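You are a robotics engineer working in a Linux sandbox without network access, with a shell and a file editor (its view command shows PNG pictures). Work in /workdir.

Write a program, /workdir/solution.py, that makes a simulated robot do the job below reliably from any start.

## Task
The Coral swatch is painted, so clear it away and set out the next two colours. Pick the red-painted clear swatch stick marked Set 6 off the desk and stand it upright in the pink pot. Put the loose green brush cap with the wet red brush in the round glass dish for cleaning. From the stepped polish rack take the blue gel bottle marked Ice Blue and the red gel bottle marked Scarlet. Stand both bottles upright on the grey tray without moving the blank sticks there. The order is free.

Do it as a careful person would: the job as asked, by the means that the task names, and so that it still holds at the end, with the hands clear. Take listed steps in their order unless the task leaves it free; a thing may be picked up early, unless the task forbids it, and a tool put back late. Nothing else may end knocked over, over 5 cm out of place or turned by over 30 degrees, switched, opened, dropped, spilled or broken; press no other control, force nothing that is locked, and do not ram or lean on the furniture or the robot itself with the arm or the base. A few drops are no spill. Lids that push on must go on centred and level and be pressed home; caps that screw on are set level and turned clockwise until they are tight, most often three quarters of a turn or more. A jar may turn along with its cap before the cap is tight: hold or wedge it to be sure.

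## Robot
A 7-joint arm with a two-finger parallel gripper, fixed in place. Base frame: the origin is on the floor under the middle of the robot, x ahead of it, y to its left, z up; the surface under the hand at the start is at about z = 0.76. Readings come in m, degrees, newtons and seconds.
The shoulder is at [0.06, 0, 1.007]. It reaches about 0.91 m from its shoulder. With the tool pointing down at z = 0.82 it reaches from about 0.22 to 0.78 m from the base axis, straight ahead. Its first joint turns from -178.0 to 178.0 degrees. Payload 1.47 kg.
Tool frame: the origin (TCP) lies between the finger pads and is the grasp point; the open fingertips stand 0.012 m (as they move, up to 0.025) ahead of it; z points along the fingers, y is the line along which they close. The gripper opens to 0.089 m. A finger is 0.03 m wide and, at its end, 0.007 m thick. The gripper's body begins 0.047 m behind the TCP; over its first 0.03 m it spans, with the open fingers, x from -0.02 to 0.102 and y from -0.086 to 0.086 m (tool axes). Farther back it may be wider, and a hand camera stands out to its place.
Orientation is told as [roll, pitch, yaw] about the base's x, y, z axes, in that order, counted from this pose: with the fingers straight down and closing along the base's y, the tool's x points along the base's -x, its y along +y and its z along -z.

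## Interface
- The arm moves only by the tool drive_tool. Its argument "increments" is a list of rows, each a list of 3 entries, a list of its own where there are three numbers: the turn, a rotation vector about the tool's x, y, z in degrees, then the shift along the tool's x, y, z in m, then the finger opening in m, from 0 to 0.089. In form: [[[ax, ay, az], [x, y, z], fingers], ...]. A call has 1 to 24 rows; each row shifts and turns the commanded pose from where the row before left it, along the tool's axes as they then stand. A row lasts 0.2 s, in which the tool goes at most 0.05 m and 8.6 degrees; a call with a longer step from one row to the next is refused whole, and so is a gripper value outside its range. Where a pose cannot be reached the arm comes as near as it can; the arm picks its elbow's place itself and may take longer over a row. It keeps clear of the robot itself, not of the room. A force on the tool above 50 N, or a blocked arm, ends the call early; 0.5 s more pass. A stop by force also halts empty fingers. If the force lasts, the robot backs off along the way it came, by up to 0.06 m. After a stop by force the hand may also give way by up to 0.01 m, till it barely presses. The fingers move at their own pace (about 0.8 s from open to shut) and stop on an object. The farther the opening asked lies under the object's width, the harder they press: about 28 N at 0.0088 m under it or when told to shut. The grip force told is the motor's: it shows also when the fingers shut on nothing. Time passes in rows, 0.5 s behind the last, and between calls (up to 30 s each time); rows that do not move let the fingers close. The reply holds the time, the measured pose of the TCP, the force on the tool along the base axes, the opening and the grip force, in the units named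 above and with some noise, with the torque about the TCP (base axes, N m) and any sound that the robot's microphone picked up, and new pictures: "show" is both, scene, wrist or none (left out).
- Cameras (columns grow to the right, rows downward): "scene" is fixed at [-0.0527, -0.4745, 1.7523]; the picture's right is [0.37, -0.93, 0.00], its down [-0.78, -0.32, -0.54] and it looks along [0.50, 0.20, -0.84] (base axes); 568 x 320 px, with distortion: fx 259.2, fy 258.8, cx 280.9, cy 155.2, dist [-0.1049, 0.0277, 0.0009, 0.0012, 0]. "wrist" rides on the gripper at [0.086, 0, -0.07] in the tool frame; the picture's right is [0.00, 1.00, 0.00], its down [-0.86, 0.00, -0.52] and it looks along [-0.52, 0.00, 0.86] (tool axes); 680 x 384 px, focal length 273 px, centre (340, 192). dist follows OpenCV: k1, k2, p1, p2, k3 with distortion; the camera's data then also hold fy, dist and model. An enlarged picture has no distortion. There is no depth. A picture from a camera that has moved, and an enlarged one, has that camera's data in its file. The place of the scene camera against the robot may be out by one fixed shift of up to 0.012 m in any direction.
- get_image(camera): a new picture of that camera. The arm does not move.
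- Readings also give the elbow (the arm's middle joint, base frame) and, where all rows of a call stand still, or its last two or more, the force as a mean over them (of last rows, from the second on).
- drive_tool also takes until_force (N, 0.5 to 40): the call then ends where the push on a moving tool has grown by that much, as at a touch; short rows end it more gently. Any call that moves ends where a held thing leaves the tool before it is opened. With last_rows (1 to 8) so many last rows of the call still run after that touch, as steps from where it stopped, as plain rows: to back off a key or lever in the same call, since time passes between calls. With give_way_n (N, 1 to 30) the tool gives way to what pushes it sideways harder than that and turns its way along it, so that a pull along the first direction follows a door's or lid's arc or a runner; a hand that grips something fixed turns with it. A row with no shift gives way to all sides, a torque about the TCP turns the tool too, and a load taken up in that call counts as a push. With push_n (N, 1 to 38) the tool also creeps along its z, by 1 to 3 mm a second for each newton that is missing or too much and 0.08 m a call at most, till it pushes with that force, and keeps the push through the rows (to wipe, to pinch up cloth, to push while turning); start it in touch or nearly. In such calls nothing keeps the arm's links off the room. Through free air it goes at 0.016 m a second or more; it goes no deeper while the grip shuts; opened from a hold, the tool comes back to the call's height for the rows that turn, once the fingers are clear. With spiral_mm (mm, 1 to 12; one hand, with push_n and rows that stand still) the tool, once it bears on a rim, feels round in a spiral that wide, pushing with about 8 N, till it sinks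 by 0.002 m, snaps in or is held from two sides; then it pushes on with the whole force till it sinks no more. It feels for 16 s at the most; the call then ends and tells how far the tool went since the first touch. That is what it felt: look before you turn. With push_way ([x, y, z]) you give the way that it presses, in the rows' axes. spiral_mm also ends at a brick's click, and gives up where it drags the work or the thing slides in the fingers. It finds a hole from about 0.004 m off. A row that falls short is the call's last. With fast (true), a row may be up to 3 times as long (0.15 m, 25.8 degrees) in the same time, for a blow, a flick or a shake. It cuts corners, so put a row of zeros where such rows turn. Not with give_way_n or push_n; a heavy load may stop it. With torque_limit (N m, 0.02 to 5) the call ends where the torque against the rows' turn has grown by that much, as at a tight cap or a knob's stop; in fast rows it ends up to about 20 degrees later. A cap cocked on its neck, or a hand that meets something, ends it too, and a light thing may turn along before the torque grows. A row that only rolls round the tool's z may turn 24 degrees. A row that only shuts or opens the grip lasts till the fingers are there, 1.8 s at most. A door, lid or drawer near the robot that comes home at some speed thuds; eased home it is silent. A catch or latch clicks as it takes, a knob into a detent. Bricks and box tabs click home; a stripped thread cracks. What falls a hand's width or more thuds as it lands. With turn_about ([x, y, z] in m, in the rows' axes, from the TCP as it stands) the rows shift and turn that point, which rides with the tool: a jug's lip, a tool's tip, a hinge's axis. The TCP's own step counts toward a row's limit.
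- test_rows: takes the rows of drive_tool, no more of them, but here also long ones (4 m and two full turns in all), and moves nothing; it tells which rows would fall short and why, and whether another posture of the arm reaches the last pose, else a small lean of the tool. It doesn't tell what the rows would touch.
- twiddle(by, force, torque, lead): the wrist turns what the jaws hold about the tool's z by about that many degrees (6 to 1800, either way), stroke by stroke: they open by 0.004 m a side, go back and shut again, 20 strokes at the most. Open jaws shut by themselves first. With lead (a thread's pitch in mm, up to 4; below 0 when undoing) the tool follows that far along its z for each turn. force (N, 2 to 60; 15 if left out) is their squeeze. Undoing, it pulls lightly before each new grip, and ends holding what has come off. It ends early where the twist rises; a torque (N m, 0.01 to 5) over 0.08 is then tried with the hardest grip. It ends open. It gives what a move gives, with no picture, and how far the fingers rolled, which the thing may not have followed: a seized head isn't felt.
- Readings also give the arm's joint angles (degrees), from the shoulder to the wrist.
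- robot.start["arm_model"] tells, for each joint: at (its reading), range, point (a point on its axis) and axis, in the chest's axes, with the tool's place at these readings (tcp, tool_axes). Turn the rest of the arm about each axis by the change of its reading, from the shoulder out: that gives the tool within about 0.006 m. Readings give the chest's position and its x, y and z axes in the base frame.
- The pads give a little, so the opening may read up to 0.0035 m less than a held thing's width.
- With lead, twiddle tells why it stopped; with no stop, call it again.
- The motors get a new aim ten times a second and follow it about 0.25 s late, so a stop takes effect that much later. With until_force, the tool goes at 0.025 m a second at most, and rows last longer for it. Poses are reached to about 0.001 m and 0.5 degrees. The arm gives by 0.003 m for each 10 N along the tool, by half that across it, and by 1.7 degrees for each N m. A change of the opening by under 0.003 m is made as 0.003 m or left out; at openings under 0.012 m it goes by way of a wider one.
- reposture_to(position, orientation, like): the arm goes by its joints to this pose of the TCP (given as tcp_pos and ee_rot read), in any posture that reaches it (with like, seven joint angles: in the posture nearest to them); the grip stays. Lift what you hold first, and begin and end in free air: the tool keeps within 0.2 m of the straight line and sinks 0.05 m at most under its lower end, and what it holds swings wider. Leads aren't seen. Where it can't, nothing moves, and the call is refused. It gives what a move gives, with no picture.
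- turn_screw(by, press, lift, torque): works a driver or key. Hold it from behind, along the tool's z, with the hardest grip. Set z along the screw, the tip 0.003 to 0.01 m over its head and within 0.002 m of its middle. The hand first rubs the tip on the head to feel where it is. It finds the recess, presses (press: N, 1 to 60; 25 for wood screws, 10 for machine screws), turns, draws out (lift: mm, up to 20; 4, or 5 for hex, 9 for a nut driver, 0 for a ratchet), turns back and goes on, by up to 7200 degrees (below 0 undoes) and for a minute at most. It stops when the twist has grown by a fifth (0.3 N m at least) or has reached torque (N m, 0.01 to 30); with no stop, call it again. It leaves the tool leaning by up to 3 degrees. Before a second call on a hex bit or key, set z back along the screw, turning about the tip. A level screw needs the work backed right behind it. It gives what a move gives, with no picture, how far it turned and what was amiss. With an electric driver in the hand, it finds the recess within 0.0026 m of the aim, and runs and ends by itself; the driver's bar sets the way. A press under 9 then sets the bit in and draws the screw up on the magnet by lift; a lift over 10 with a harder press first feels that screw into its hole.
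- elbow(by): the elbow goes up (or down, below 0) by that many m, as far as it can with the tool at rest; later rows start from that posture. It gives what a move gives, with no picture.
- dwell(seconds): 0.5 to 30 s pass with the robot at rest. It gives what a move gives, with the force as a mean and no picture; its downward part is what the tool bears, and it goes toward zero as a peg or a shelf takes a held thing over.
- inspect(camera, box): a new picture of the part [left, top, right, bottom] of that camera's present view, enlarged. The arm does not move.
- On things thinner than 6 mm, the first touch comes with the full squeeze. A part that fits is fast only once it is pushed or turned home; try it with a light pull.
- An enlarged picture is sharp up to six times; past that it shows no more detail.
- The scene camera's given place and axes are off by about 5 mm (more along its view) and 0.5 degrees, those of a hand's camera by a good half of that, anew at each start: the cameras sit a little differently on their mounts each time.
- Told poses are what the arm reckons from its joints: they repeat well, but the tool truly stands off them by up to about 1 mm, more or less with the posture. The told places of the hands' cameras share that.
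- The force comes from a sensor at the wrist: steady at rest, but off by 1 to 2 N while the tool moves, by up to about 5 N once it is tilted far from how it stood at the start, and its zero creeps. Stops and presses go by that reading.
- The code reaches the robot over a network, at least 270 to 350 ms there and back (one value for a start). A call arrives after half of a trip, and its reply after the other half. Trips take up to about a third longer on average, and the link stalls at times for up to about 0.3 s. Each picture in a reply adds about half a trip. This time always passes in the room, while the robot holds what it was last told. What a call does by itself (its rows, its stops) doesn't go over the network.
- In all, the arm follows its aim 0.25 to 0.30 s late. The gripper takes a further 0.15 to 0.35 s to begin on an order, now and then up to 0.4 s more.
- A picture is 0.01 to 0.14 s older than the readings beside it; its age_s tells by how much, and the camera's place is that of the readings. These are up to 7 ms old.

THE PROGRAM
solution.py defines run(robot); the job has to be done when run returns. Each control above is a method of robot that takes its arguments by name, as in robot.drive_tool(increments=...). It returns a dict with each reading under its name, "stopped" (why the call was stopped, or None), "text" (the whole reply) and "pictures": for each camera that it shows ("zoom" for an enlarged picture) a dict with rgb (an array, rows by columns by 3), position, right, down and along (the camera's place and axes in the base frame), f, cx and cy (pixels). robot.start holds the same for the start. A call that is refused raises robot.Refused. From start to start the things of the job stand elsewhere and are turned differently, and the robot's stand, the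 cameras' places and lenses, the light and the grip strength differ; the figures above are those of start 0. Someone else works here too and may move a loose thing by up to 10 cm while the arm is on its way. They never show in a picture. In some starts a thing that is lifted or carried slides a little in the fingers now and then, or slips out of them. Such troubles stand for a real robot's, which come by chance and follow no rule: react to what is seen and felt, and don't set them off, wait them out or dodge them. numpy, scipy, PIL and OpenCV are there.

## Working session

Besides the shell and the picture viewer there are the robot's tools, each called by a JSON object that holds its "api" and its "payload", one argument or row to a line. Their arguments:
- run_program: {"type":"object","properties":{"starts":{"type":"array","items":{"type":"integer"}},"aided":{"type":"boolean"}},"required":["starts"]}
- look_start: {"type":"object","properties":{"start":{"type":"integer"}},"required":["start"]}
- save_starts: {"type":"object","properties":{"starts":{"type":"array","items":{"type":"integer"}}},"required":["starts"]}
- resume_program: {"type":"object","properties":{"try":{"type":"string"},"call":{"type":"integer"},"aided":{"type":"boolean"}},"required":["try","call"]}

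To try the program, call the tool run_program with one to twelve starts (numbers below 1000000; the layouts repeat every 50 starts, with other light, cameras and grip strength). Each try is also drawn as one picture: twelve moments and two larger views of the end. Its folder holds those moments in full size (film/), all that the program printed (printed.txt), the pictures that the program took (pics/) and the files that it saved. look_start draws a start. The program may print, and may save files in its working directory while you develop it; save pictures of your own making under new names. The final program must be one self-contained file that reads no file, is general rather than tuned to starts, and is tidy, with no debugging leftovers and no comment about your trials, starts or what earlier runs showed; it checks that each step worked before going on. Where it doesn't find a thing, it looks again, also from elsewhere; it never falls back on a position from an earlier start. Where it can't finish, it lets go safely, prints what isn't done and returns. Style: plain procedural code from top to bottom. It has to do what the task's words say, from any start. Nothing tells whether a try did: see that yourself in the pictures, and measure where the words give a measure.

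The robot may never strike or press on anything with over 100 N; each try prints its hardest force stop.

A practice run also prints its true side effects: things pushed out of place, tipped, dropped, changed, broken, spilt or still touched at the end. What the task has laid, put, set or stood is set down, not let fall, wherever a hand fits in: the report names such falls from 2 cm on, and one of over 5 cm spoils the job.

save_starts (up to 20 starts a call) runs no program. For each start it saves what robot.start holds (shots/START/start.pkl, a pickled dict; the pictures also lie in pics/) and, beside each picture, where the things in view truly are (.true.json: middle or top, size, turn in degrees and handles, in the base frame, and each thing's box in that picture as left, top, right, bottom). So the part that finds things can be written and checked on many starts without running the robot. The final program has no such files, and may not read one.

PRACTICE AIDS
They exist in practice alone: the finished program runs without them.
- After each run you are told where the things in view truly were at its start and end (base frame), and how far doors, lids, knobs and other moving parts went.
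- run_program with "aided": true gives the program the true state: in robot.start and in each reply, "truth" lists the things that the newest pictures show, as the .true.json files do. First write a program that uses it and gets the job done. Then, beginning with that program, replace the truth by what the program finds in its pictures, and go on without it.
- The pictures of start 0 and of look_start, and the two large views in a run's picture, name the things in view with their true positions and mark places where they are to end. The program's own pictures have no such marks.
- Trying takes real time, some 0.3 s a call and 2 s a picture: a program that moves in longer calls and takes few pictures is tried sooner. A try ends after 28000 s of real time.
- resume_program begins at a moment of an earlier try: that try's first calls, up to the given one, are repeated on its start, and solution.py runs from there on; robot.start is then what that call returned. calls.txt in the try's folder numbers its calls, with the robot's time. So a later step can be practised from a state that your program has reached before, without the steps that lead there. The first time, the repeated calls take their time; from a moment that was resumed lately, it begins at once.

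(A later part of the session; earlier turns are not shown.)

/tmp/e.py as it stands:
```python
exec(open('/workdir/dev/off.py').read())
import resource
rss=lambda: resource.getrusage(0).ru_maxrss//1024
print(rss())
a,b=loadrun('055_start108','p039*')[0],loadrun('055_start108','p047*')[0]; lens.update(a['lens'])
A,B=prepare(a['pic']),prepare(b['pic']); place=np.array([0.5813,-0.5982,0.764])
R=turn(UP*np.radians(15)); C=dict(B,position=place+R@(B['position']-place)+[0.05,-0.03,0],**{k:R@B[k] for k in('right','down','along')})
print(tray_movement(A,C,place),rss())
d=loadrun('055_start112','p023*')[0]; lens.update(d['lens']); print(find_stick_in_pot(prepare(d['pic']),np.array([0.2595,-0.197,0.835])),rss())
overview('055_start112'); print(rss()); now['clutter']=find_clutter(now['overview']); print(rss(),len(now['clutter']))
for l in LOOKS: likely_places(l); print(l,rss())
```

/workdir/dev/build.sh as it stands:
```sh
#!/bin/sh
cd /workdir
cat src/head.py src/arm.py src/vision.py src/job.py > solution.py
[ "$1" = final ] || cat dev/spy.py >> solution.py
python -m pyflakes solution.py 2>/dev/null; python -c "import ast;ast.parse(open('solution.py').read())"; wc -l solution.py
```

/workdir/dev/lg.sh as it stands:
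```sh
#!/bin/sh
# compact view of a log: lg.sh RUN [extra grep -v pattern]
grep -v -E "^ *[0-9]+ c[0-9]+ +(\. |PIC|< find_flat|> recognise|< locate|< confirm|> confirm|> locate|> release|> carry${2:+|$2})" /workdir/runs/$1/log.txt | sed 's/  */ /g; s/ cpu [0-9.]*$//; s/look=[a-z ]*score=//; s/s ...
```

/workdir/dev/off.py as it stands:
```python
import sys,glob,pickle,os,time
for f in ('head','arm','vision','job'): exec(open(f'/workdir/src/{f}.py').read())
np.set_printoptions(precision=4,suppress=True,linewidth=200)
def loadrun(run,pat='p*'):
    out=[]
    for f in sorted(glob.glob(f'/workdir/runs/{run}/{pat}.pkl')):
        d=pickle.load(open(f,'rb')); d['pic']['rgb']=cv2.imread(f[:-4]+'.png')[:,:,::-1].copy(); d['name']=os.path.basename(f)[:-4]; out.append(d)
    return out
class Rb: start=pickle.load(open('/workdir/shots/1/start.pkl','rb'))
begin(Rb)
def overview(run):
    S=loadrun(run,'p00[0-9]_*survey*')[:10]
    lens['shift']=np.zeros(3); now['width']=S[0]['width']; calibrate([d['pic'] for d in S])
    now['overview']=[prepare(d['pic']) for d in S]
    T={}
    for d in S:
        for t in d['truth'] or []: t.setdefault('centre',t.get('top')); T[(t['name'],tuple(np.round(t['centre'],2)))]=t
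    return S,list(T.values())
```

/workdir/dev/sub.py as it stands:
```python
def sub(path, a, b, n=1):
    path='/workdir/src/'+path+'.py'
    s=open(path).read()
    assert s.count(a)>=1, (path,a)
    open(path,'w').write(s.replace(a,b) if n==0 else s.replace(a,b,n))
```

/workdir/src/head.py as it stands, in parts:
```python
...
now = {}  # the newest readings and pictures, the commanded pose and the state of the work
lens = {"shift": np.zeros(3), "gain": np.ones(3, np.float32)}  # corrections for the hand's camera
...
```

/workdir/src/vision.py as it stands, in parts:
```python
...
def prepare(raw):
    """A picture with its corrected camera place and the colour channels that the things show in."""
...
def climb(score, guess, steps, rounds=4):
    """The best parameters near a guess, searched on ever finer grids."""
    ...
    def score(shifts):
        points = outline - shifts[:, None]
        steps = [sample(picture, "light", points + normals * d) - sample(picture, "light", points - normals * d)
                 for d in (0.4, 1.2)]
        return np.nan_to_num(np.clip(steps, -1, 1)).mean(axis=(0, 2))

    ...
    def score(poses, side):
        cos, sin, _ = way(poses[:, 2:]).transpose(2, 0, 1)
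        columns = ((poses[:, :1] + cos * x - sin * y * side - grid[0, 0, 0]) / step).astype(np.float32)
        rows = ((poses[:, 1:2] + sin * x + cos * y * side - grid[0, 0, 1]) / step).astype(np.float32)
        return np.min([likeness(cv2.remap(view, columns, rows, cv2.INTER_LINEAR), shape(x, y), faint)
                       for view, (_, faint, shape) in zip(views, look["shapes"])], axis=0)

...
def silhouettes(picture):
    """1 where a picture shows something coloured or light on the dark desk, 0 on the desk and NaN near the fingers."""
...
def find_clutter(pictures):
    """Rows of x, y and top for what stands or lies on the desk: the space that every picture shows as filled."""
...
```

```bash
cd /workdir; grep -A4 "> foot_in_hand" runs/056_start118/log.txt | cut -c1-170; grep tray_movement runs/056_start118/log.txt | cut -c1-170; cat > /tmp/t3.py <<'EOF'
import sys; sys.path.insert(0,'/workdir/dev')
from sub import sub
sub('job','''    now["overview"] = [prepare(raw) for raw in raws]
    now["clutter"] = find_clutter(now["overview"])
''','''    now.update(overview=raws, clutter=find_clutter(map(prepare, raws)))
''')
sub('job','''               for picture in now["overview"]]''','''               for picture in map(prepare, now["overview"])]''')
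sub('vision','''    masks = [dict(picture, solid=silhouettes(picture)) for picture in pictures]
''','''    masks = [dict({key: picture[key] for key in ("position", *OPTICS)}, solid=silhouettes(picture))
             for picture in pictures]
''')
sub('vision','''for key in ("right", "down", "along", "f", "cx", "cy")}''','''for key in OPTICS}''')
sub('head','''SIGHT = np.array([-0.517, 0.0, 0.856])
''','''SIGHT = np.array([-0.517, 0.0, 0.856])
OPTICS = ("right", "down", "along", "f", "cx", "cy")
''')
EOF
python /tmp/t3.py; sed -i "s/now\['overview'\]=\[prepare(d\['pic'\]) for d in S\]/now['overview']=[d['pic'] for d in S]/" dev/off.py; sed -i "s/find_clutter(now\['overview'\])/find_clutter(map(prepare,now['overview']))/" /tmp/e.py;  python /tmp/e.py 2>&1 | tail -11 | tr '\n' ' '; dev/build.sh; free -m
```

```text
  107 c62   > foot_in_hand
  107 c63    PIC p019_stick_foot_in_hand_z
  107 c63    < find_flat pic stick [ 0.2896 -0.2602  0.761 ] 0.012 = {look=stick score=0.8576 place=[ 0.2895 -0.2597  0.761 ] heading=155.6}  cpu 0.2
  107 c63    < find_flat pic stick [ 0.2896 -0.2602  0.761 ] 0.012 = {look=stick score=0.5095 place=[ 0.2789 -0.255   0.761 ] heading=156}  cpu 0.2
  107 c63   < foot_in_hand = [0.027  0.0001 0.0772]  cpu 0.4
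--
  151 c74    > foot_in_hand
  151 c75     PIC p022_stick_stand_in_pot_foot_in_hand_z
  151 c75     < find_flat pic stick [ 0.2896 -0.2602  0.761 ] 0.012 = {look=stick score=0.8303 place=[ 0.2891 -0.26    0.761 ] heading=156}  cpu 0.2
  151 c75     < find_flat pic stick [ 0.2896 -0.2602  0.761 ] 0.012 = {look=stick score=0 place=[ 0.2856 -0.2714  0.761 ] heading=350}  cpu 0.2
  151 c75    < foot_in_hand = [ 0.0271 -0.0006  0.0775]  cpu 0.5
  306 c163   < tray_movement pic pic [ 0.5814 -0.597   0.764 ] = (0,0,0)  cpu 0.1
  380 c213   < tray_movement pic pic [ 0.5814 -0.5969  0.764 ] = (0.001,-0.001,0)  cpu 0.1
339 339 4291 stick 339 pot 339 dish 339 cap 339 tray 339 blue 339 red 339 fallen blue 339 fallen red 339 1423 solution.py
               total        used        free      shared  buff/cache   available
Mem:            3984         348        3363          13         505        3636
Swap:              0           0           0
```

```bash
cd /workdir; cat > /tmp/t4.py <<'EOF'
import sys; sys.path.insert(0,'/workdir/dev')
from sub import sub
sub('vision','''def likeness(values, shape, faint):
''','''def ranked(score, candidates):
    """Rows of parameters with the best first; they are scored in parts to save memory."""
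    return candidates[np.argsort(-np.concatenate([score(part) for part in np.array_split(candidates, 40)]))]


def likeness(values, shape, faint):
''')
sub('vision','''climb(score, shifts[np.argmax(score(shifts))], [0.0005] * 3)''','''climb(score, ranked(score, shifts)[0], [0.0005] * 3)''')
sub('vision','''    fits = []
    for side in (1, -1):
        scores = np.concatenate([score(part, side) for part in np.array_split(poses, 40)])
        fits += [climb(partial(score, side=side), guess, [1.5, 0.7, 0.001]) for guess in poses[np.argsort(-scores)[:4]]]
''','''    scorers = [partial(score, side=side) for side in (1, -1)]
    fits = [climb(scorer, guess, [1.5, 0.7, 0.001]) for scorer in scorers for guess in ranked(scorer, poses)[:4]]
''')
sub('vision','''    colours = np.concatenate([raw["rgb"].reshape(-1, 3) for raw in raws]).astype(np.float32)''','''    colours = np.concatenate([raw["rgb"][::2, ::2].reshape(-1, 3) for raw in raws]).astype(float)''')
sub('vision','''    lens["gain"] = greys.mean() / greys.mean(axis=0)''','''    lens["gain"] = (greys.mean() / greys.mean(axis=0)).astype(np.float32)''')
EOF
python /tmp/t4.py; echo "print(lens)" >> /tmp/e.py; python /tmp/e.py 2>&1 | tail -13 | tr '\n' ' '; grep END runs/055_start108/log.txt; sed -i 's/055_start112.); print(rss()); now/055_start108'"'"'); print(rss()); now/' /tmp/e.py;  python /tmp/e.py 2>&1 | tail -1; dev/build.sh
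```

```text
{'score': 0.8464597242699009, 'heading': np.float64(137.12800000000001), 'lean': np.float64(10.3752), 'foot': array([ 0.2471, -0.1891,  0.764 ]), 'up': array([-0.132 ,  0.1225,  0.9836])} 146 190 190 4291 stick 190 pot 190 dish 190 cap 190 tray 190 blue 190 red 190 fallen blue 190 fallen red 190 {'shift': array([ 0.0001, -0.0012,  0.0069]), 'gain': array([1.0166, 0.9892, 0.9947], dtype=float32)}   475 c310  END {'shift': array([-0.0018,  0.0009,  0.0034]), 'gain': array([0.9635, 1.0038, 1.0347], dtype=float32)}
{'shift': array([-0.0018,  0.0009,  0.0034]), 'gain': array([0.9635, 1.0041, 1.0349], dtype=float32)}
1426 solution.py
```

{"api": "run_program", "payload": {
  "starts": [110,112,116,117,119,150,151,152,153,154],
  "aided": true
}}

```text
start 110: the program ran to its end; ended at 430 s after 261 calls; force stops 0; side effects: none; picture: runs/057_start110/film.png
truly, at the start (base frame, m): swatch stick middle [0.364, -0.278, 0.762], turned -86.0 degrees; brush pot middle [0.406, 0.204, 0.798], turned 160.0 degrees; gel polish bottle middle [0.84, 0.179, 0.785], turned -121.0 degrees; swatch tray top [0.58, -0.595, 0.763], turned -90.0 degrees; gel polish bottle middle [0.908, 0.138, 0.817], turned -106.0 degrees; brush cap middle [0.566, -0.336, 0.768], turned 16.0 degrees; glass dish middle [0.315, -0.556, 0.775], turned 14.0 degrees; emery board middle [0.5, 0.18, 0.762], turned -82.0 degrees; marker pen middle [0.501, -0.061, 0.766], turned 17.0 degrees; marker cap middle [0.517, -0.112, 0.766], turned 17.0 degrees; gel brush middle [0.543, 0.34, 0.764], turned -9.0 degrees; gel polish box lid middle [0.614, -0.058, 0.779], turned to -0.0 degrees (shut 0.0, open 150.0); gel polish box middle [0.616, -0.057, 0.769], turned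 -72.0 degrees
truly, at the end (base frame, m): brush pot middle [0.406, 0.204, 0.798], turned 160.0 degrees; gel polish bottle middle [0.529, -0.635, 0.783], turned 172.0 degrees; swatch tray top [0.58, -0.595, 0.763], turned -90.0 degrees; gel polish bottle middle [0.528, -0.552, 0.783], turned -165.0 degrees; brush cap middle [0.318, -0.56, 0.783], turned 21.0 degrees; glass dish middle [0.315, -0.557, 0.775], turned 14.0 degrees; brush cap middle [0.528, -0.552, 0.797], turned -165.0 degrees; brush cap middle [0.529, -0.635, 0.797], turned 172.0 degrees; swatch stick middle [0.555, -0.597, 0.765], turned 86.0 degrees; swatch stick middle [0.582, -0.595, 0.765], turned 91.0 degrees; swatch tray middle [0.58, -0.595, 0.764], turned -90.0 degrees; swatch stick middle [0.609, -0.597, 0.765], turned 88.0 degrees; swatch stick middle [0.636, -0.595, 0.765], turned 93.0 degrees; brush cap middle [0.646, -0.421, 0.794], turned -89.0 degrees; brush cap middle [0.673, -0.42, 0.794], turned 3.0 degrees; cleanser pump middle [0.799, -0.58, 0.888], slid to -0.0 (shut 0.0, open 0.012)
truly, parts that move: gel polish box lid turns from 0 (shut) to 150 (open) degrees: -0 at the start, -0 to -0 on the way, -0 at the end; nail tip case lid turns from 0 (shut) to 115 (open) degrees: -0 at the start, -0 to -0 on the way, -0 at the end; ten second key slides from 0 (shut) to 2 (open) mm: -0 at the start, -0 to -0 on the way, -0 at the end; thirty second key slides from 0 (shut) to 2 (open) mm: -0 at the start, -0 to -0 on the way, -0 at the end; sixty second key slides from 0 (shut) to 2 (open) mm: -0 at the start, -0 to -0 on the way, -0 at the end; low heat key slides from 0 (shut) to 2 (open) mm: -0 at the start, -0 to -0 on the way, -0 at the end; cleanser pump slides from 0 (shut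) to 12 (open) mm: -0 at the start, -0 to -0 on the way, -0 at the end
Done: swatch stick upright in the pink pot.
Done: brush cap in the glass dish.
Done: Ice Blue bottle on the tray.
Done: Scarlet bottle on the tray.
t 429.6 pics 82 cpu 56 MB 176

start 112: the program ran to its end; ended at 425 s after 271 calls; force stops 0; side effects: none; picture: runs/057_start112/film.png
truly, at the start (base frame, m): swatch stick middle [0.3, -0.38, 0.762], turned -134.0 degrees; brush pot middle [0.262, -0.199, 0.798], turned 36.0 degrees; swatch tray top [0.58, -0.645, 0.763], turned -90.0 degrees; brush cap middle [0.566, -0.386, 0.768], turned 16.0 degrees; glass dish middle [0.423, -0.515, 0.775], turned 2.0 degrees; gel polish bottle middle [0.521, -0.236, 0.78], turned 160.0 degrees; marker cap middle [0.517, -0.162, 0.766], turned 17.0 degrees; marker pen middle [0.501, -0.111, 0.766], turned 17.0 degrees
truly, at the end (base frame, m): brush pot middle [0.261, -0.198, 0.798], turned 38.0 degrees; gel polish bottle middle [0.529, -0.686, 0.783], turned 173.0 degrees; swatch tray top [0.58, -0.645, 0.763], turned -90.0 degrees; gel polish bottle middle [0.526, -0.605, 0.783], turned -164.0 degrees; brush cap middle [0.424, -0.52, 0.783], turned 34.0 degrees; glass dish middle [0.423, -0.516, 0.775], turned 1.0 degrees; brush cap middle [0.526, -0.605, 0.797], turned -164.0 degrees; brush cap middle [0.529, -0.686, 0.797], turned 173.0 degrees; swatch stick middle [0.555, -0.647, 0.765], turned 86.0 degrees; swatch stick middle [0.582, -0.645, 0.765], turned 91.0 degrees; swatch tray middle [0.58, -0.645, 0.764], turned -90.0 degrees; swatch stick middle [0.609, -0.647, 0.765], turned 88.0 degrees; swatch stick middle [0.636, -0.645, 0.765], turned 93.0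 degrees; brush cap middle [0.646, -0.471, 0.794], turned -89.0 degrees; brush cap middle [0.673, -0.469, 0.794], turned 3.0 degrees; cleanser pump middle [0.799, -0.63, 0.888], slid to -0.0 (shut 0.0, open 0.012)
truly, parts that move: gel polish box lid turns from 0 (shut) to 150 (open) degrees: -0 at the start, -0 to -0 on the way, -0 at the end; nail tip case lid turns from 0 (shut) to 115 (open) degrees: -0 at the start, -0 to -0 on the way, -0 at the end; ten second key slides from 0 (shut) to 2 (open) mm: -0 at the start, -0 to -0 on the way, -0 at the end; thirty second key slides from 0 (shut) to 2 (open) mm: -0 at the start, -0 to -0 on the way, -0 at the end; sixty second key slides from 0 (shut) to 2 (open) mm: -0 at the start, -0 to -0 on the way, -0 at the end; low heat key slides from 0 (shut) to 2 (open) mm: -0 at the start, -0 to -0 on the way, -0 at the end; cleanser pump slides from 0 (shut) to 12 (open) mm: -0 at the start, -0 to -0 on the way, -0 at the end
Done: swatch stick upright in the pink pot.
Done: brush cap in the glass dish.
Done: Ice Blue bottle on the tray.
Done: Scarlet bottle on the tray.
t 424.4 pics 85 cpu 58 MB 180

start 116: the program ran to its end; ended at 434 s after 261 calls; force stops 0; side effects: none; picture: runs/057_start116/film.png
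truly, at the start (base frame, m): swatch stick middle [0.32, -0.296, 0.762], turned -107.0 degrees; brush pot middle [0.299, 0.122, 0.798], turned 35.0 degrees; gel polish bottle middle [0.84, 0.179, 0.785], turned -121.0 degrees; swatch tray top [0.58, -0.595, 0.763], turned -90.0 degrees; brush cap middle [0.566, -0.336, 0.768], turned 16.0 degrees; glass dish middle [0.323, -0.575, 0.775], turned -7.0 degrees; marker cap middle [0.517, -0.112, 0.766], turned 17.0 degrees; marker pen middle [0.501, -0.061, 0.766], turned 17.0 degrees; gel polish bottle middle [0.507, -0.473, 0.78], turned -127.0 degrees; brush cap middle [0.646, -0.421, 0.794], turned -89.0 degrees; gel polish box lid middle [0.614, -0.058, 0.779], turned to -0.0 degrees (shut 0.0, open 150.0); brush cap middle [0.673, -0.419, 0.794], turned 3.0 degrees; base coat bottle middle [0.646, -0.421, 0.78], turned -89.0 degrees; business card middle [0.667, -0.346, 0.76], turned -120.0 degrees; gel polish box middle [0.616, -0.057, 0.769], turned -72.0 degrees; low heat key middle [0.757, -0.221, 0.851], slid to -0.0 (shut 0.0, open 0.002)
truly, at the end (base frame, m): brush pot middle [0.299, 0.122, 0.798], turned 35.0 degrees; gel polish bottle middle [0.529, -0.636, 0.783], turned 172.0 degrees; swatch tray top [0.58, -0.595, 0.763], turned -90.0 degrees; gel polish bottle middle [0.527, -0.554, 0.783], turned -166.0 degrees; brush cap middle [0.324, -0.579, 0.783], turned 26.0 degrees; glass dish middle [0.323, -0.575, 0.775], turned -7.0 degrees; brush cap middle [0.527, -0.554, 0.797], turned -166.0 degrees; brush cap middle [0.529, -0.636, 0.797], turned 172.0 degrees; swatch stick middle [0.555, -0.597, 0.765], turned 86.0 degrees; swatch stick middle [0.582, -0.595, 0.765], turned 91.0 degrees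; swatch tray middle [0.58, -0.595, 0.764], turned -90.0 degrees; swatch stick middle [0.609, -0.597, 0.765], turned 88.0 degrees; swatch stick middle [0.636, -0.595, 0.765], turned 93.0 degrees; gel polish bottle middle [0.507, -0.473, 0.78], turned -127.0 degrees; brush cap middle [0.646, -0.421, 0.794], turned -89.0 degrees; brush cap middle [0.673, -0.419, 0.794], turned 3.0 degrees
truly, parts that move: gel polish box lid turns from 0 (shut) to 150 (open) degrees: -0 at the start, -0 to -0 on the way, -0 at the end; low heat key slides from 0 (shut) to 2 (open) mm: -0 at the start, -0 to -0 on the way, -0 at the end; nail tip case lid turns from 0 (shut) to 115 (open) degrees: -0 at the start, -0 to -0 on the way, -0 at the end; ten second key slides from 0 (shut) to 2 (open) mm: -0 at the start, -0 to -0 on the way, -0 at the end; thirty second key slides from 0 (shut) to 2 (open) mm: -0 at the start, -0 to -0 on the way, -0 at the end; sixty second key slides from 0 (shut) to 2 (open) mm: -0 at the start, -0 to -0 on the way, -0 at the end; cleanser pump slides from 0 (shut) to 12 (open) mm: -0 at the start, -0 to -0 on the way, -0 at the end
Done: swatch stick upright in the pink pot.
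Done: brush cap in the glass dish.
Done: Ice Blue bottle on the tray.
Done: Scarlet bottle on the tray.
t 433.8 pics 81 cpu 57 MB 176

start 117: the program ran to its end; ended at 606 s after 366 calls; force stops 0; side effects: none; picture: runs/057_start117/film.png
truly, at the start (base frame, m): swatch stick middle [0.373, -0.153, 0.762], turned 168.0 degrees; brush pot middle [0.243, 0.02, 0.798], turned 22.0 degrees; swatch tray top [0.58, -0.595, 0.763], turned -90.0 degrees; brush cap middle [0.566, -0.336, 0.768], turned 16.0 degrees; glass dish middle [0.301, -0.237, 0.775], turned 73.0 degrees; marker cap middle [0.517, -0.112, 0.766], turned 17.0 degrees
truly, at the end (base frame, m): brush pot middle [0.243, 0.02, 0.798], turned 22.0 degrees; gel polish bottle middle [0.53, -0.637, 0.783], turned 172.0 degrees; swatch tray top [0.58, -0.595, 0.763], turned -90.0 degrees; gel polish bottle middle [0.528, -0.556, 0.783], turned -165.0 degrees; brush cap middle [0.306, -0.237, 0.783], turned 107.0 degrees; glass dish middle [0.301, -0.237, 0.775], turned 73.0 degrees; brush cap middle [0.528, -0.556, 0.797], turned -165.0 degrees; brush cap middle [0.53, -0.637, 0.797], turned 172.0 degrees; swatch stick middle [0.555, -0.597, 0.765], turned 86.0 degrees; swatch stick middle [0.582, -0.595, 0.765], turned 91.0 degrees; swatch tray middle [0.58, -0.595, 0.764], turned -90.0 degrees; swatch stick middle [0.609, -0.597, 0.765], turned 88.0 degrees; swatch stick middle [0.636, -0.595, 0.765], turned 93.0 degrees; gel polish bottle middle [0.534, -0.451, 0.78], turned -104.0 degrees; brush cap middle [0.646, -0.421, 0.794], turned -89.0 degrees; brush cap middle [0.673, -0.419, 0.794], turned 3.0 degrees
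truly, parts that move: gel polish box lid turns from 0 (shut) to 150 (open) degrees: -0 at the start, -0 to -0 on the way, -0 at the end; nail tip case lid turns from 0 (shut) to 115 (open) degrees: -0 at the start, -0 to -0 on the way, -0 at the end; ten second key slides from 0 (shut) to 2 (open) mm: -0 at the start, -0 to -0 on the way, -0 at the end; thirty second key slides from 0 (shut) to 2 (open) mm: -0 at the start, -0 to -0 on the way, -0 at the end; sixty second key slides from 0 (shut) to 2 (open) mm: -0 at the start, -0 to -0 on the way, -0 at the end; low heat key slides from 0 (shut) to 2 (open) mm: -0 at the start, -0 to -0 on the way, -0 at the end; cleanser pump slides from 0 (shut) to 12 (open) mm: -0 at the start, -0 to -0 on the way, -0 at the end
Setback with the swatch stick: the fingers shut on nothing.
Done: swatch stick upright in the pink pot.
Done: brush cap in the glass dish.
Done: Ice Blue bottle on the tray.
Done: Scarlet bottle on the tray.
t 605.9 pics 91 cpu 68 MB 178

start 119: the program ran to its end; ended at 613 s after 394 calls; force stops 0; side effects: none; picture: runs/057_start119/film.png
truly, at the start (base frame, m): swatch stick middle [0.424, -0.343, 0.762], turned -115.0 degrees; brush pot middle [0.312, 0.174, 0.798], turned 158.0 degrees; gel polish bottle middle [0.84, 0.129, 0.785], turned -121.0 degrees; swatch tray top [0.58, -0.645, 0.763], turned -90.0 degrees; gel polish bottle middle [0.908, 0.088, 0.817], turned -106.0 degrees; brush cap middle [0.566, -0.386, 0.768], turned 16.0 degrees; glass dish middle [0.299, -0.311, 0.775], turned 171.0 degrees; marker pen middle [0.5, -0.111, 0.766], turned 17.0 degrees; marker cap middle [0.517, -0.162, 0.766], turned 17.0 degrees; gel polish box lid middle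 [0.614, -0.108, 0.779], turned to -0.0 degrees (shut 0.0, open 150.0); emery board middle [0.5, 0.13, 0.762], turned -82.0 degrees; gel polish box middle [0.616, -0.107, 0.769], turned -72.0 degrees
truly, at the end (base frame, m): swatch stick middle [0.29, 0.161, 0.814], turned -150.0 degrees; brush pot middle [0.311, 0.173, 0.798], turned 156.0 degrees; gel polish bottle middle [0.527, -0.686, 0.783], turned 173.0 degrees; swatch tray top [0.58, -0.645, 0.763], turned -90.0 degrees; gel polish bottle middle [0.527, -0.605, 0.783], turned -143.0 degrees; brush cap middle [0.297, -0.315, 0.783], turned -20.0 degrees; glass dish middle [0.299, -0.312, 0.775], turned 172.0 degrees; brush cap middle [0.527, -0.605, 0.797], turned -143.0 degrees; brush cap middle [0.527, -0.686, 0.797], turned 173.0 degrees; swatch stick middle [0.555, -0.647, 0.765], turned 86.0 degrees; swatch stick middle [0.582, -0.645, 0.765], turned 91.0 degrees; swatch tray middle [0.58, -0.645, 0.764], turned -90.0 degrees; swatch stick middle [0.609, -0.647, 0.765], turned 88.0 degrees; swatch stick middle [0.636, -0.645, 0.765], turned 93.0 degrees; brush cap middle [0.646, -0.471, 0.794], turned -89.0 degrees; brush cap middle [0.673, -0.47, 0.794], turned 3.0 degrees
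truly, parts that move: gel polish box lid turns from 0 (shut) to 150 (open) degrees: -0 at the start, -0 to -0 on the way, -0 at the end; nail tip case lid turns from 0 (shut) to 115 (open) degrees: -0 at the start, -0 to -0 on the way, -0 at the end; ten second key slides from 0 (shut) to 2 (open) mm: -0 at the start, -0 to -0 on the way, -0 at the end; thirty second key slides from 0 (shut) to 2 (open) mm: -0 at the start, -0 to -0 on the way, -0 at the end; sixty second key slides from 0 (shut) to 2 (open) mm: -0 at the start, -0 to -0 on the way, -0 at the end; low heat key slides from 0 (shut) to 2 (open) mm: -0 at the start, -0 to -0 on the way, -0 at the end; cleanser pump slides from 0 (shut) to 12 (open) mm: -0 at the start, -0 to -0 on the way, -0 at the end
Setback with the Scarlet bottle: stopped in row 7: the held thing left the tool; the commanded pose is now the measured one.
Setback with the Scarlet bottle: a place is out of reach.
Done: swatch stick upright in the pink pot.
Done: brush cap in the glass dish.
Done: Ice Blue bottle on the tray.
Done: Scarlet bottle on the tray.
t 612.8 pics 119 cpu 75 MB 185

start 150: the program ran to its end; ended at 533 s after 310 calls; force stops 0; side effects: none; picture: runs/057_start150/film.png
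truly, at the start (base frame, m): swatch stick middle [0.367, -0.412, 0.762], turned -35.0 degrees; brush pot middle [0.348, -0.155, 0.798], turned -79.0 degrees; gel polish bottle middle [0.84, 0.129, 0.785], turned -121.0 degrees; swatch tray top [0.58, -0.645, 0.763], turned -90.0 degrees; gel polish bottle middle [0.908, 0.088, 0.817], turned -106.0 degrees; brush cap middle [0.566, -0.386, 0.768], turned 16.0 degrees; glass dish middle [0.294, -0.673, 0.775], turned 95.0 degrees; marker pen middle [0.5, -0.111, 0.766], turned 17.0 degrees; marker cap middle [0.517, -0.162, 0.766], turned 17.0 degrees; gel polish box lid middle [0.614, -0.108, 0.779], turned to -0.0 degrees (shut 0.0, open 150.0); emery board middle [0.5, 0.13, 0.762], turned -82.0 degrees; gel polish box middle [0.616, -0.107, 0.769], turned -72.0 degrees
truly, at the end (base frame, m): brush pot middle [0.348, -0.155, 0.798], turned -79.0 degrees; gel polish bottle middle [0.529, -0.688, 0.783], turned 172.0 degrees; swatch tray top [0.58, -0.645, 0.763], turned -90.0 degrees; gel polish bottle middle [0.526, -0.605, 0.783], turned -164.0 degrees; brush cap middle [0.292, -0.679, 0.783], turned 16.0 degrees; glass dish middle [0.293, -0.675, 0.775], turned 94.0 degrees; brush cap middle [0.526, -0.605, 0.797], turned -164.0 degrees; brush cap middle [0.529, -0.688, 0.797], turned 172.0 degrees; swatch stick middle [0.555, -0.647, 0.765], turned 86.0 degrees; swatch stick middle [0.582, -0.645, 0.765], turned 91.0 degrees; swatch tray middle [0.58, -0.645, 0.764], turned -90.0 degrees; swatch stick middle [0.609, -0.647, 0.765], turned 88.0 degrees; swatch stick middle [0.636, -0.645, 0.765], turned 93.0 degrees; brush cap middle [0.646, -0.471, 0.794], turned -89.0 degrees; brush cap middle [0.673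, -0.47, 0.794], turned 3.0 degrees; cleanser pump middle [0.799, -0.63, 0.888], slid to -0.0 (shut 0.0, open 0.012)
truly, parts that move: gel polish box lid turns from 0 (shut) to 150 (open) degrees: -0 at the start, -0 to -0 on the way, -0 at the end; nail tip case lid turns from 0 (shut) to 115 (open) degrees: -0 at the start, -0 to -0 on the way, -0 at the end; small foam drawer slides from 0 (shut) to 115 (open) mm: 0 at the start, 0 to 0 on the way, 0 at the end; small glitter drawer slides from 0 (shut) to 115 (open) mm: 0 at the start, 0 to 0 on the way, 0 at the end; ten second key slides from 0 (shut) to 2 (open) mm: -0 at the start, -0 to -0 on the way, -0 at the end; thirty second key slides from 0 (shut) to 2 (open) mm: -0 at the start, -0 to -0 on the way, -0 at the end; sixty second key slides from 0 (shut) to 2 (open) mm: -0 at the start, -0 to -0 on the way, -0 at the end; low heat key slides from 0 (shut) to 2 (open) mm: -0 at the start, -0 to -0 on the way, -0 at the end
Setback with the swatch stick: the swatch stick is no longer in sight.
Done: swatch stick upright in the pink pot.
Done: brush cap in the glass dish.
Done: Ice Blue bottle on the tray.
Done: Scarlet bottle on the tray.
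t 532.5 pics 91 cpu 82 MB 181

start 151: the program ran to its end; ended at 448 s after 263 calls; force stops 0; side effects: none; picture: runs/057_start151/film.png
truly, at the start (base frame, m): swatch stick middle [0.25, -0.305, 0.762], turned -113.0 degrees; brush pot middle [0.312, 0.091, 0.798], turned -99.0 degrees; gel polish bottle middle [0.84, 0.179, 0.785], turned -121.0 degrees; swatch tray top [0.58, -0.595, 0.763], turned -90.0 degrees; gel polish bottle middle [0.908, 0.138, 0.817], turned -106.0 degrees; brush cap middle [0.566, -0.336, 0.768], turned 16.0 degrees; glass dish middle [0.338, -0.572, 0.775], turned -35.0 degrees; emery board middle [0.5, 0.18, 0.762], turned -82.0 degrees; marker pen middle [0.501, -0.061, 0.766], turned 17.0 degrees
truly, at the end (base frame, m): brush pot middle [0.312, 0.091, 0.798], turned -99.0 degrees; gel polish bottle middle [0.528, -0.635, 0.783], turned 172.0 degrees; swatch tray top [0.58, -0.595, 0.763], turned -90.0 degrees; gel polish bottle middle [0.526, -0.554, 0.783], turned -165.0 degrees; glass dish middle [0.338, -0.572, 0.775], turned -35.0 degrees; brush cap middle [0.526, -0.554, 0.797], turned -165.0 degrees; brush cap middle [0.528, -0.635, 0.797], turned 172.0 degrees; swatch stick middle [0.555, -0.597, 0.765], turned 86.0 degrees; swatch stick middle [0.582, -0.595, 0.765], turned 91.0 degrees; swatch tray middle [0.58, -0.595, 0.764], turned -90.0 degrees; swatch stick middle [0.609, -0.597, 0.765], turned 88.0 degrees; swatch stick middle [0.636, -0.595, 0.765], turned 93.0 degrees; brush cap middle [0.646, -0.421, 0.794], turned -89.0 degrees; brush cap middle [0.673, -0.42, 0.794], turned 3.0 degrees; cleanser pump middle [0.799, -0.58, 0.888], slid to -0.0 (shut 0.0, open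 0.012); base coat bottle middle [0.646, -0.421, 0.78], turned -89.0 degrees
truly, parts that move: gel polish box lid turns from 0 (shut) to 150 (open) degrees: -0 at the start, -0 to -0 on the way, -0 at the end; nail tip case lid turns from 0 (shut) to 115 (open) degrees: -0 at the start, -0 to -0 on the way, -0 at the end; ten second key slides from 0 (shut) to 2 (open) mm: -0 at the start, -0 to -0 on the way, -0 at the end; thirty second key slides from 0 (shut) to 2 (open) mm: -0 at the start, -0 to -0 on the way, -0 at the end; sixty second key slides from 0 (shut) to 2 (open) mm: -0 at the start, -0 to -0 on the way, -0 at the end; low heat key slides from 0 (shut) to 2 (open) mm: -0 at the start, -0 to -0 on the way, -0 at the end; cleanser pump slides from 0 (shut) to 12 (open) mm: -0 at the start, -0 to -0 on the way, -0 at the end
Done: swatch stick upright in the pink pot.
Done: brush cap in the glass dish.
Done: Ice Blue bottle on the tray.
Done: Scarlet bottle on the tray.
t 447.3 pics 81 cpu 55 MB 178

start 152: the program ran to its end; ended at 441 s after 267 calls; force stops 0; side effects: none; picture: runs/057_start152/film.png
truly, at the start (base frame, m): swatch stick middle [0.361, -0.22, 0.762], turned -22.0 degrees; brush pot middle [0.35, -0.04, 0.798], turned 111.0 degrees; swatch tray top [0.58, -0.595, 0.763], turned -90.0 degrees; gel polish bottle middle [0.908, 0.138, 0.817], turned -106.0 degrees; brush cap middle [0.566, -0.336, 0.768], turned 16.0 degrees; glass dish middle [0.403, -0.383, 0.775], turned 176.0 degrees; marker pen middle [0.501, -0.061, 0.766], turned 17.0 degrees; marker cap middle [0.517, -0.112, 0.766], turned 17.0 degrees; gel polish bottle middle [0.515, -0.191, 0.78], turned -37.0 degrees; gel polish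 box lid middle [0.614, -0.058, 0.779], turned to -0.0 degrees (shut 0.0, open 150.0); gel polish box middle [0.616, -0.057, 0.769], turned -72.0 degrees; ten second key middle [0.751, -0.162, 0.851], slid to -0.0 (shut 0.0, open 0.002); mixing cup middle [0.679, -0.039, 0.768], turned -90.0 degrees; thirty second key middle [0.766, -0.18, 0.855], slid to -0.0 (shut 0.0, open 0.002); nail buffer middle [0.708, -0.052, 0.779], turned -87.0 degrees; sixty second key middle [0.768, -0.201, 0.855], slid to -0.0 (shut 0.0, open 0.002)
truly, at the end (base frame, m): brush pot middle [0.35, -0.04, 0.798], turned 111.0 degrees; gel polish bottle middle [0.528, -0.639, 0.783], turned 172.0 degrees; swatch tray top [0.58, -0.595, 0.763], turned -90.0 degrees; gel polish bottle middle [0.527, -0.556, 0.783], turned -166.0 degrees; brush cap middle [0.407, -0.385, 0.783], turned 40.0 degrees; glass dish middle [0.403, -0.383, 0.775], turned 177.0 degrees; brush cap middle [0.527, -0.556, 0.797], turned -166.0 degrees; brush cap middle [0.528, -0.639, 0.797], turned 172.0 degrees; swatch stick middle [0.555, -0.597, 0.765], turned 86.0 degrees; swatch stick middle [0.582, -0.595, 0.765], turned 91.0 degrees; swatch tray middle [0.58, -0.595, 0.764], turned -90.0 degrees; swatch stick middle [0.609, -0.597, 0.765], turned 88.0 degrees; swatch stick middle [0.636, -0.595, 0.765], turned 93.0 degrees; brush cap middle [0.646, -0.421, 0.794], turned -89.0 degrees; brush cap middle [0.673, -0.42, 0.794], turned 3.0 degrees; cleanser pump middle [0.799, -0.58, 0.888], slid to -0.0 (shut 0.0, open 0.012)
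truly, parts that move: gel polish box lid turns from 0 (shut) to 150 (open) degrees: -0 at the start, -0 to -0 on the way, -0 at the end; ten second key slides from 0 (shut) to 2 (open) mm: -0 at the start, -0 to -0 on the way, -0 at the end; thirty second key slides from 0 (shut) to 2 (open) mm: -0 at the start, -0 to -0 on the way, -0 at the end; sixty second key slides from 0 (shut) to 2 (open) mm: -0 at the start, -0 to -0 on the way, -0 at the end; nail tip case lid turns from 0 (shut) to 115 (open) degrees: -0 at the start, -0 to -0 on the way, -0 at the end; low heat key slides from 0 (shut) to 2 (open) mm: -0 at the start, -0 to -0 on the way, -0 at the end; cleanser pump slides from 0 (shut) to 12 (open) mm: -0 at the start, -0 to -0 on the way, -0 at the end
Done: swatch stick upright in the pink pot.
Done: brush cap in the glass dish.
Done: Ice Blue bottle on the tray.
Done: Scarlet bottle on the tray.
t 440.8 pics 81 cpu 54 MB 179

start 153: the program ran to its end; ended at 405 s after 258 calls; force stops 0; side effects: none; picture: runs/057_start153/film.png
truly, at the start (base frame, m): swatch stick middle [0.367, -0.164, 0.762], turned 101.0 degrees; brush pot middle [0.246, -0.028, 0.798], turned -140.0 degrees; gel polish bottle middle [0.84, 0.179, 0.785], turned -121.0 degrees; swatch tray top [0.58, -0.595, 0.763], turned -90.0 degrees; brush cap middle [0.566, -0.336, 0.768], turned 16.0 degrees; glass dish middle [0.406, -0.464, 0.775], turned -162.0 degrees; gel polish bottle middle [0.535, -0.411, 0.78], turned -101.0 degrees; marker cap middle [0.517, -0.112, 0.766], turned 17.0 degrees; brush cap middle [0.646, -0.421, 0.794], turned -89.0 degrees; marker pen middle [0.501, -0.061, 0.766], turned 17.0 degrees; brush cap middle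 [0.673, -0.42, 0.794], turned 3.0 degrees; base coat bottle middle [0.646, -0.421, 0.78], turned -89.0 degrees; business card middle [0.667, -0.346, 0.76], turned -120.0 degrees; low heat key middle [0.757, -0.222, 0.851], slid to -0.0 (shut 0.0, open 0.002); gel polish box lid middle [0.614, -0.058, 0.779], turned to -0.0 degrees (shut 0.0, open 150.0); ten second key middle [0.751, -0.162, 0.851], slid to -0.0 (shut 0.0, open 0.002)
truly, at the end (base frame, m): brush pot middle [0.246, -0.028, 0.798], turned -140.0 degrees; gel polish bottle middle [0.528, -0.635, 0.783], turned 172.0 degrees; swatch tray top [0.58, -0.595, 0.763], turned -90.0 degrees; gel polish bottle middle [0.525, -0.552, 0.783], turned -165.0 degrees; brush cap middle [0.408, -0.467, 0.782], turned 36.0 degrees; glass dish middle [0.406, -0.465, 0.775], turned -162.0 degrees; brush cap middle [0.525, -0.552, 0.797], turned -165.0 degrees; brush cap middle [0.528, -0.635, 0.797], turned 172.0 degrees; swatch stick middle [0.555, -0.597, 0.765], turned 86.0 degrees; swatch stick middle [0.582, -0.595, 0.765], turned 91.0 degrees; swatch tray middle [0.58, -0.595, 0.764], turned -90.0 degrees; swatch stick middle [0.609, -0.597, 0.765], turned 88.0 degrees; swatch stick middle [0.636, -0.595, 0.765], turned 93.0 degrees; brush cap middle [0.646, -0.421, 0.794], turned -89.0 degrees; brush cap middle [0.673, -0.42, 0.794], turned 3.0 degrees; gel polish bottle middle [0.535, -0.411, 0.78], turned -101.0 degrees
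truly, parts that move: low heat key slides from 0 (shut) to 2 (open) mm: -0 at the start, -0 to -0 on the way, -0 at the end; gel polish box lid turns from 0 (shut) to 150 (open) degrees: -0 at the start, -0 to -0 on the way, -0 at the end; ten second key slides from 0 (shut) to 2 (open) mm: -0 at the start, -0 to -0 on the way, -0 at the end; nail tip case lid turns from 0 (shut) to 115 (open) degrees: -0 at the start, -0 to -0 on the way, -0 at the end; thirty second key slides from 0 (shut) to 2 (open) mm: -0 at the start, -0 to -0 on the way, -0 at the end; sixty second key slides from 0 (shut) to 2 (open) mm: -0 at the start, -0 to -0 on the way, -0 at the end; cleanser pump slides from 0 (shut) to 12 (open) mm: -0 at the start, -0 to -0 on the way, -0 at the end
Done: swatch stick upright in the pink pot.
Done: brush cap in the glass dish.
Done: Ice Blue bottle on the tray.
Done: Scarlet bottle on the tray.
t 405.2 pics 81 cpu 56 MB 177

start 154: the program ran to its end; ended at 442 s after 261 calls; force stops 0; side effects: none; picture: runs/057_start154/film.png
truly, at the start (base frame, m): swatch stick middle [0.247, -0.138, 0.762], turned 18.0 degrees; brush pot middle [0.422, -0.017, 0.798], turned 96.0 degrees; gel polish bottle middle [0.84, 0.179, 0.785], turned -121.0 degrees; swatch tray top [0.58, -0.595, 0.763], turned -90.0 degrees; gel polish bottle middle [0.908, 0.138, 0.817], turned -106.0 degrees; brush cap middle [0.566, -0.336, 0.768], turned 16.0 degrees; glass dish middle [0.447, -0.623, 0.775], turned 7.0 degrees; marker pen middle [0.501, -0.061, 0.766], turned 17.0 degrees; emery board middle [0.5, 0.18, 0.762], turned -82.0 degrees; marker cap middle [0.517, -0.112, 0.766], turned 17.0 degrees; gel polish bottle middle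 [0.478, -0.177, 0.78], turned 98.0 degrees; gel polish box lid middle [0.614, -0.058, 0.779], turned to -0.0 degrees (shut 0.0, open 150.0); gel polish box middle [0.616, -0.057, 0.769], turned -72.0 degrees
truly, at the end (base frame, m): brush pot middle [0.422, -0.017, 0.798], turned 96.0 degrees; gel polish bottle middle [0.529, -0.637, 0.783], turned 172.0 degrees; swatch tray top [0.58, -0.595, 0.763], turned -90.0 degrees; gel polish bottle middle [0.526, -0.554, 0.783], turned -165.0 degrees; brush cap middle [0.45, -0.627, 0.782], turned 33.0 degrees; glass dish middle [0.448, -0.624, 0.775], turned 7.0 degrees; brush cap middle [0.526, -0.554, 0.797], turned -165.0 degrees; brush cap middle [0.529, -0.637, 0.797], turned 172.0 degrees; swatch stick middle [0.555, -0.597, 0.765], turned 86.0 degrees; swatch stick middle [0.582, -0.595, 0.765], turned 91.0 degrees; swatch tray middle [0.58, -0.595, 0.764], turned -90.0 degrees; swatch stick middle [0.609, -0.597, 0.765], turned 88.0 degrees; swatch stick middle [0.636, -0.595, 0.765], turned 93.0 degrees; brush cap middle [0.646, -0.421, 0.794], turned -89.0 degrees; brush cap middle [0.673, -0.42, 0.794], turned 3.0 degrees; cleanser pump middle [0.799, -0.58, 0.888], slid to -0.0 (shut 0.0, open 0.012)
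truly, parts that move: gel polish box lid turns from 0 (shut) to 150 (open) degrees: -0 at the start, -0 to -0 on the way, -0 at the end; nail tip case lid turns from 0 (shut) to 115 (open) degrees: -0 at the start, -0 to -0 on the way, -0 at the end; ten second key slides from 0 (shut) to 2 (open) mm: -0 at the start, -0 to -0 on the way, -0 at the end; thirty second key slides from 0 (shut) to 2 (open) mm: -0 at the start, -0 to -0 on the way, -0 at the end; sixty second key slides from 0 (shut) to 2 (open) mm: -0 at the start, -0 to -0 on the way, -0 at the end; low heat key slides from 0 (shut) to 2 (open) mm: -0 at the start, -0 to -0 on the way, -0 at the end; cleanser pump slides from 0 (shut) to 12 (open) mm: -0 at the start, -0 to -0 on the way, -0 at the end
Done: swatch stick upright in the pink pot.
Done: brush cap in the glass dish.
Done: Ice Blue bottle on the tray.
Done: Scarlet bottle on the tray.
t 441.6 pics 81 cpu 57 MB 177
```

```bash
cd /workdir; python dev/sm.py '057_*' | grep -v inhand | cut -c1-330; dev/lg.sh 057_start119 | sed -n '/recover red/,/bottle_is_done/p' | head -50
```

```text
057_start110 po0.65 di0.79 st0.96 ca0.82 tr0.79 bl0.70 re0.75 | pinch_0.066_52@c46 foot27,1,77 foot27,0,76 lean12(0.82) lean12(0.85)
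057_start112 po0.48 di0.77 st0.96 ca0.80 tr0.87!! bl0.72 re0.74 | pinch_0.066_52@c48 left_the_tool@c60 foot28,1,78 foot27,2,77 lean10(0.78) lean10(0.78)
057_start116 po0.61 di0.81 st0.96 ca0.81 tr0.84 bl0.71 re0.72 | pinch_0.066_52@c46 foot26,1,77 foot26,0,77 lean12(0.89) lean12(0.90)
057_start117 po0.62 di0.74 st0.96 ca0.84 tr0.79 bl0.66 re0.72 | slide_stick@c46 pinch_0.045_25_180@c46 left_the_tool@c82 recover_stick@c84 slide_stick@c103 pinch_0.045_25_0@c103 left_the_tool@c124 pinch_0.066_45@c154 left_the_tool@c167 foot33,-0,71 foot32,0,70 lean11(0.83) lean11(0.83)
057_start119 po0.60 di0.78 st0.96 ca0.81 tr0.84 bl0.76 re0.75!!!! fa0.61 | pinch_0.066_52@c46 foot27,1,77 foot27,0,77 lean7(0.81) left_the_tool@c209 recover_red@c209 take_fallen@c228 lay_in_the_open@c236 recover_red@c271 take_fallen@c287 lay_in_the_open@c293 lean7(0.87)
057_start150 po0.61 di0.85 st0.96!! ca0.78 tr0.80 bl0.78 re0.75 | slide_stick@c46 pinch_0.045_25_0@c46 recover_stick@c55 slide_stick@c71 pinch_0.045_25_180@c71 pinch_0.066_52@c99 foot26,-0,77 foot26,1,77 lean13(0.81) lean13(0.81)
057_start151 po0.62 di0.87 st0.95 ca0.80 tr0.80 bl0.76 re0.72 | pinch_0.066_52@c46 left_the_tool@c61 foot27,0,78 foot27,-0,77 lean10(0.88) lean10(0.88)
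057_start152 po0.62 di0.80 st0.91 ca0.76 tr0.83 bl0.72 re0.75 | pinch_0.066_52@c46 foot27,1,78 foot26,-2,76 lean12(0.85) lean12(0.84)
057_start153 po0.61 di0.83 st0.96 ca0.81 tr0.77 bl0.72 re0.76 | pinch_0.066_52@c46 foot27,-1,77 foot27,-0,77 lean10(0.89) lean10(0.90)
057_start154 po0.58 di0.81 st0.90 ca0.82 tr0.78 bl0.67 re0.70 | pinch_0.066_45@c46 left_the_tool@c61 foot32,-0,72 foot32,1,71 lean11(0.86) lean11(0.86)
 352 c209 > recover red
 367 c220 < recognise = {0.8489 [ 0.5793 -0.6457 0.764 ] h0} TRUE [0.58, -0.645, 0.764] yaw -90.0 tilt 0
 367 c220 > choose_spot red pic
 367 c220 < choose_spot = [ 0.5263 -0.6042 0.764 ]
 374 c226 < fit_disc pic red [0.8885 0.0786 0.845 ] = (0.3786,[0.8819 0.0782 0.8548])
 374 c226 < recognise = None
 374 c228 < recognise = {0.6587 [0.9218 0.0816 0.775 ] h147.9} TRUE [0.903, 0.077, 0.816] yaw -136.0 tilt 50
 374 c228 > take_fallen red
 374 c228 > triangulate red
 379 c233 < recognise = {0.614 [0.9251 0.0728 0.775 ] h144.6} TRUE [0.903, 0.077, 0.816] yaw -136.0 tilt 50
 382 c236 < recognise = {0.6892 [0.9197 0.0889 0.775 ] h150.6} TRUE [0.903, 0.077, 0.816] yaw -136.0 tilt 50
 382 c236 < triangulate = {0.6892 [0.8974 0.0794 0.817 ] h327}
 382 c236 > lay_in_the_open red arr
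 382 c236 > take_lying red (0,0,50)
 421 c250 > set_down 0.035 1.5
 426 c252 < set_down = True
 439 c263 < fit_disc pic red [ 0.5029 -0.2587 0.845 ] = (0.4719,[ 0.5019 -0.2594 0.8553])
 439 c263 < recognise = None
 439 c265 < recognise = {0.7806 [ 0.4982 -0.2591 0.775 ] h150} TRUE [0.504, -0.263, 0.768] yaw -121.0 tilt 90
 439 c265 > triangulate red
 442 c268 < recognise = {0.7825 [ 0.4985 -0.2583 0.775 ] h150} TRUE [0.504, -0.263, 0.768] yaw -121.0 tilt 90
 445 c271 < recognise = {0.7942 [ 0.4975 -0.2596 0.775 ] h150} TRUE [0.504, -0.263, 0.768] yaw -121.0 tilt 90
 445 c271 < triangulate = {0.7942 [ 0.4982 -0.2591 0.768 ] h329}
 445 c271 > take_lying red (0.044,0,-30)
 445 c271 ! take_lying a place is out of reach
 445 c271 ! take_fallen a place is out of reach
 445 c271 > recover red
 456 c279 < recognise = {0.8416 [ 0.5785 -0.6455 0.764 ] h-0.4} TRUE [0.58, -0.645, 0.764] yaw -90.0 tilt 0
 456 c279 > choose_spot red pic
 456 c279 < choose_spot = [ 0.5265 -0.604 0.764 ]
 465 c285 < fit_disc pic red [ 0.5042 -0.2593 0.845 ] = (0.4738,[ 0.5034 -0.2601 0.8544])
 465 c285 < recognise = None
 465 c287 < recognise = {0.778 [ 0.4983 -0.2591 0.775 ] h149.2} TRUE [0.504, -0.263, 0.768] yaw -121.0 tilt 90
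 465 c287 > take_fallen red
 465 c287 > triangulate red
 468 c290 < recognise = {0.7754 [ 0.4986 -0.2586 0.775 ] h149} TRUE [0.504, -0.263, 0.768] yaw -121.0 tilt 90
 470 c293 < recognise = {0.7877 [ 0.4978 -0.2599 0.775 ] h149.4} TRUE [0.504, -0.263, 0.768] yaw -121.0 tilt 90
 470 c293 < triangulate = {0.7877 [ 0.4982 -0.2592 0.768 ] h329}
 470 c293 > lay_in_the_open red arr
 470 c293 > take_lying red (0,0,0)
 498 c307 > set_down 0.035 1.5
 503 c309 < set_down = True
 516 c320 < fit_disc pic red [ 0.4939 -0.2601 0.845 ] = (0.5046,[ 0.4939 -0.2593 0.8581])
 516 c320 < recognise = None
 516 c322 < recognise = {0.7726 [ 0.4906 -0.2553 0.775 ] h150} TRUE [0.496, -0.259, 0.768] yaw -121.0 tilt 90
 516 c322 > triangulate red
 519 c325 < recognise = {0.777 [ 0.4913 -0.2547 0.775 ] h149.4} TRUE [0.496, -0.259, 0.768] yaw -121.0 tilt 90
 522 c328 < recognise = {0.7878 [ 0.4906 -0.256 0.775 ] h149.4} TRUE [0.496, -0.259, 0.768] yaw -121.0 tilt 90
 522 c328 < triangulate = {0.7878 [ 0.4909 -0.2553 0.768 ] h329.6}
 522 c328 > take_lying red (0.044,0,-30)
```

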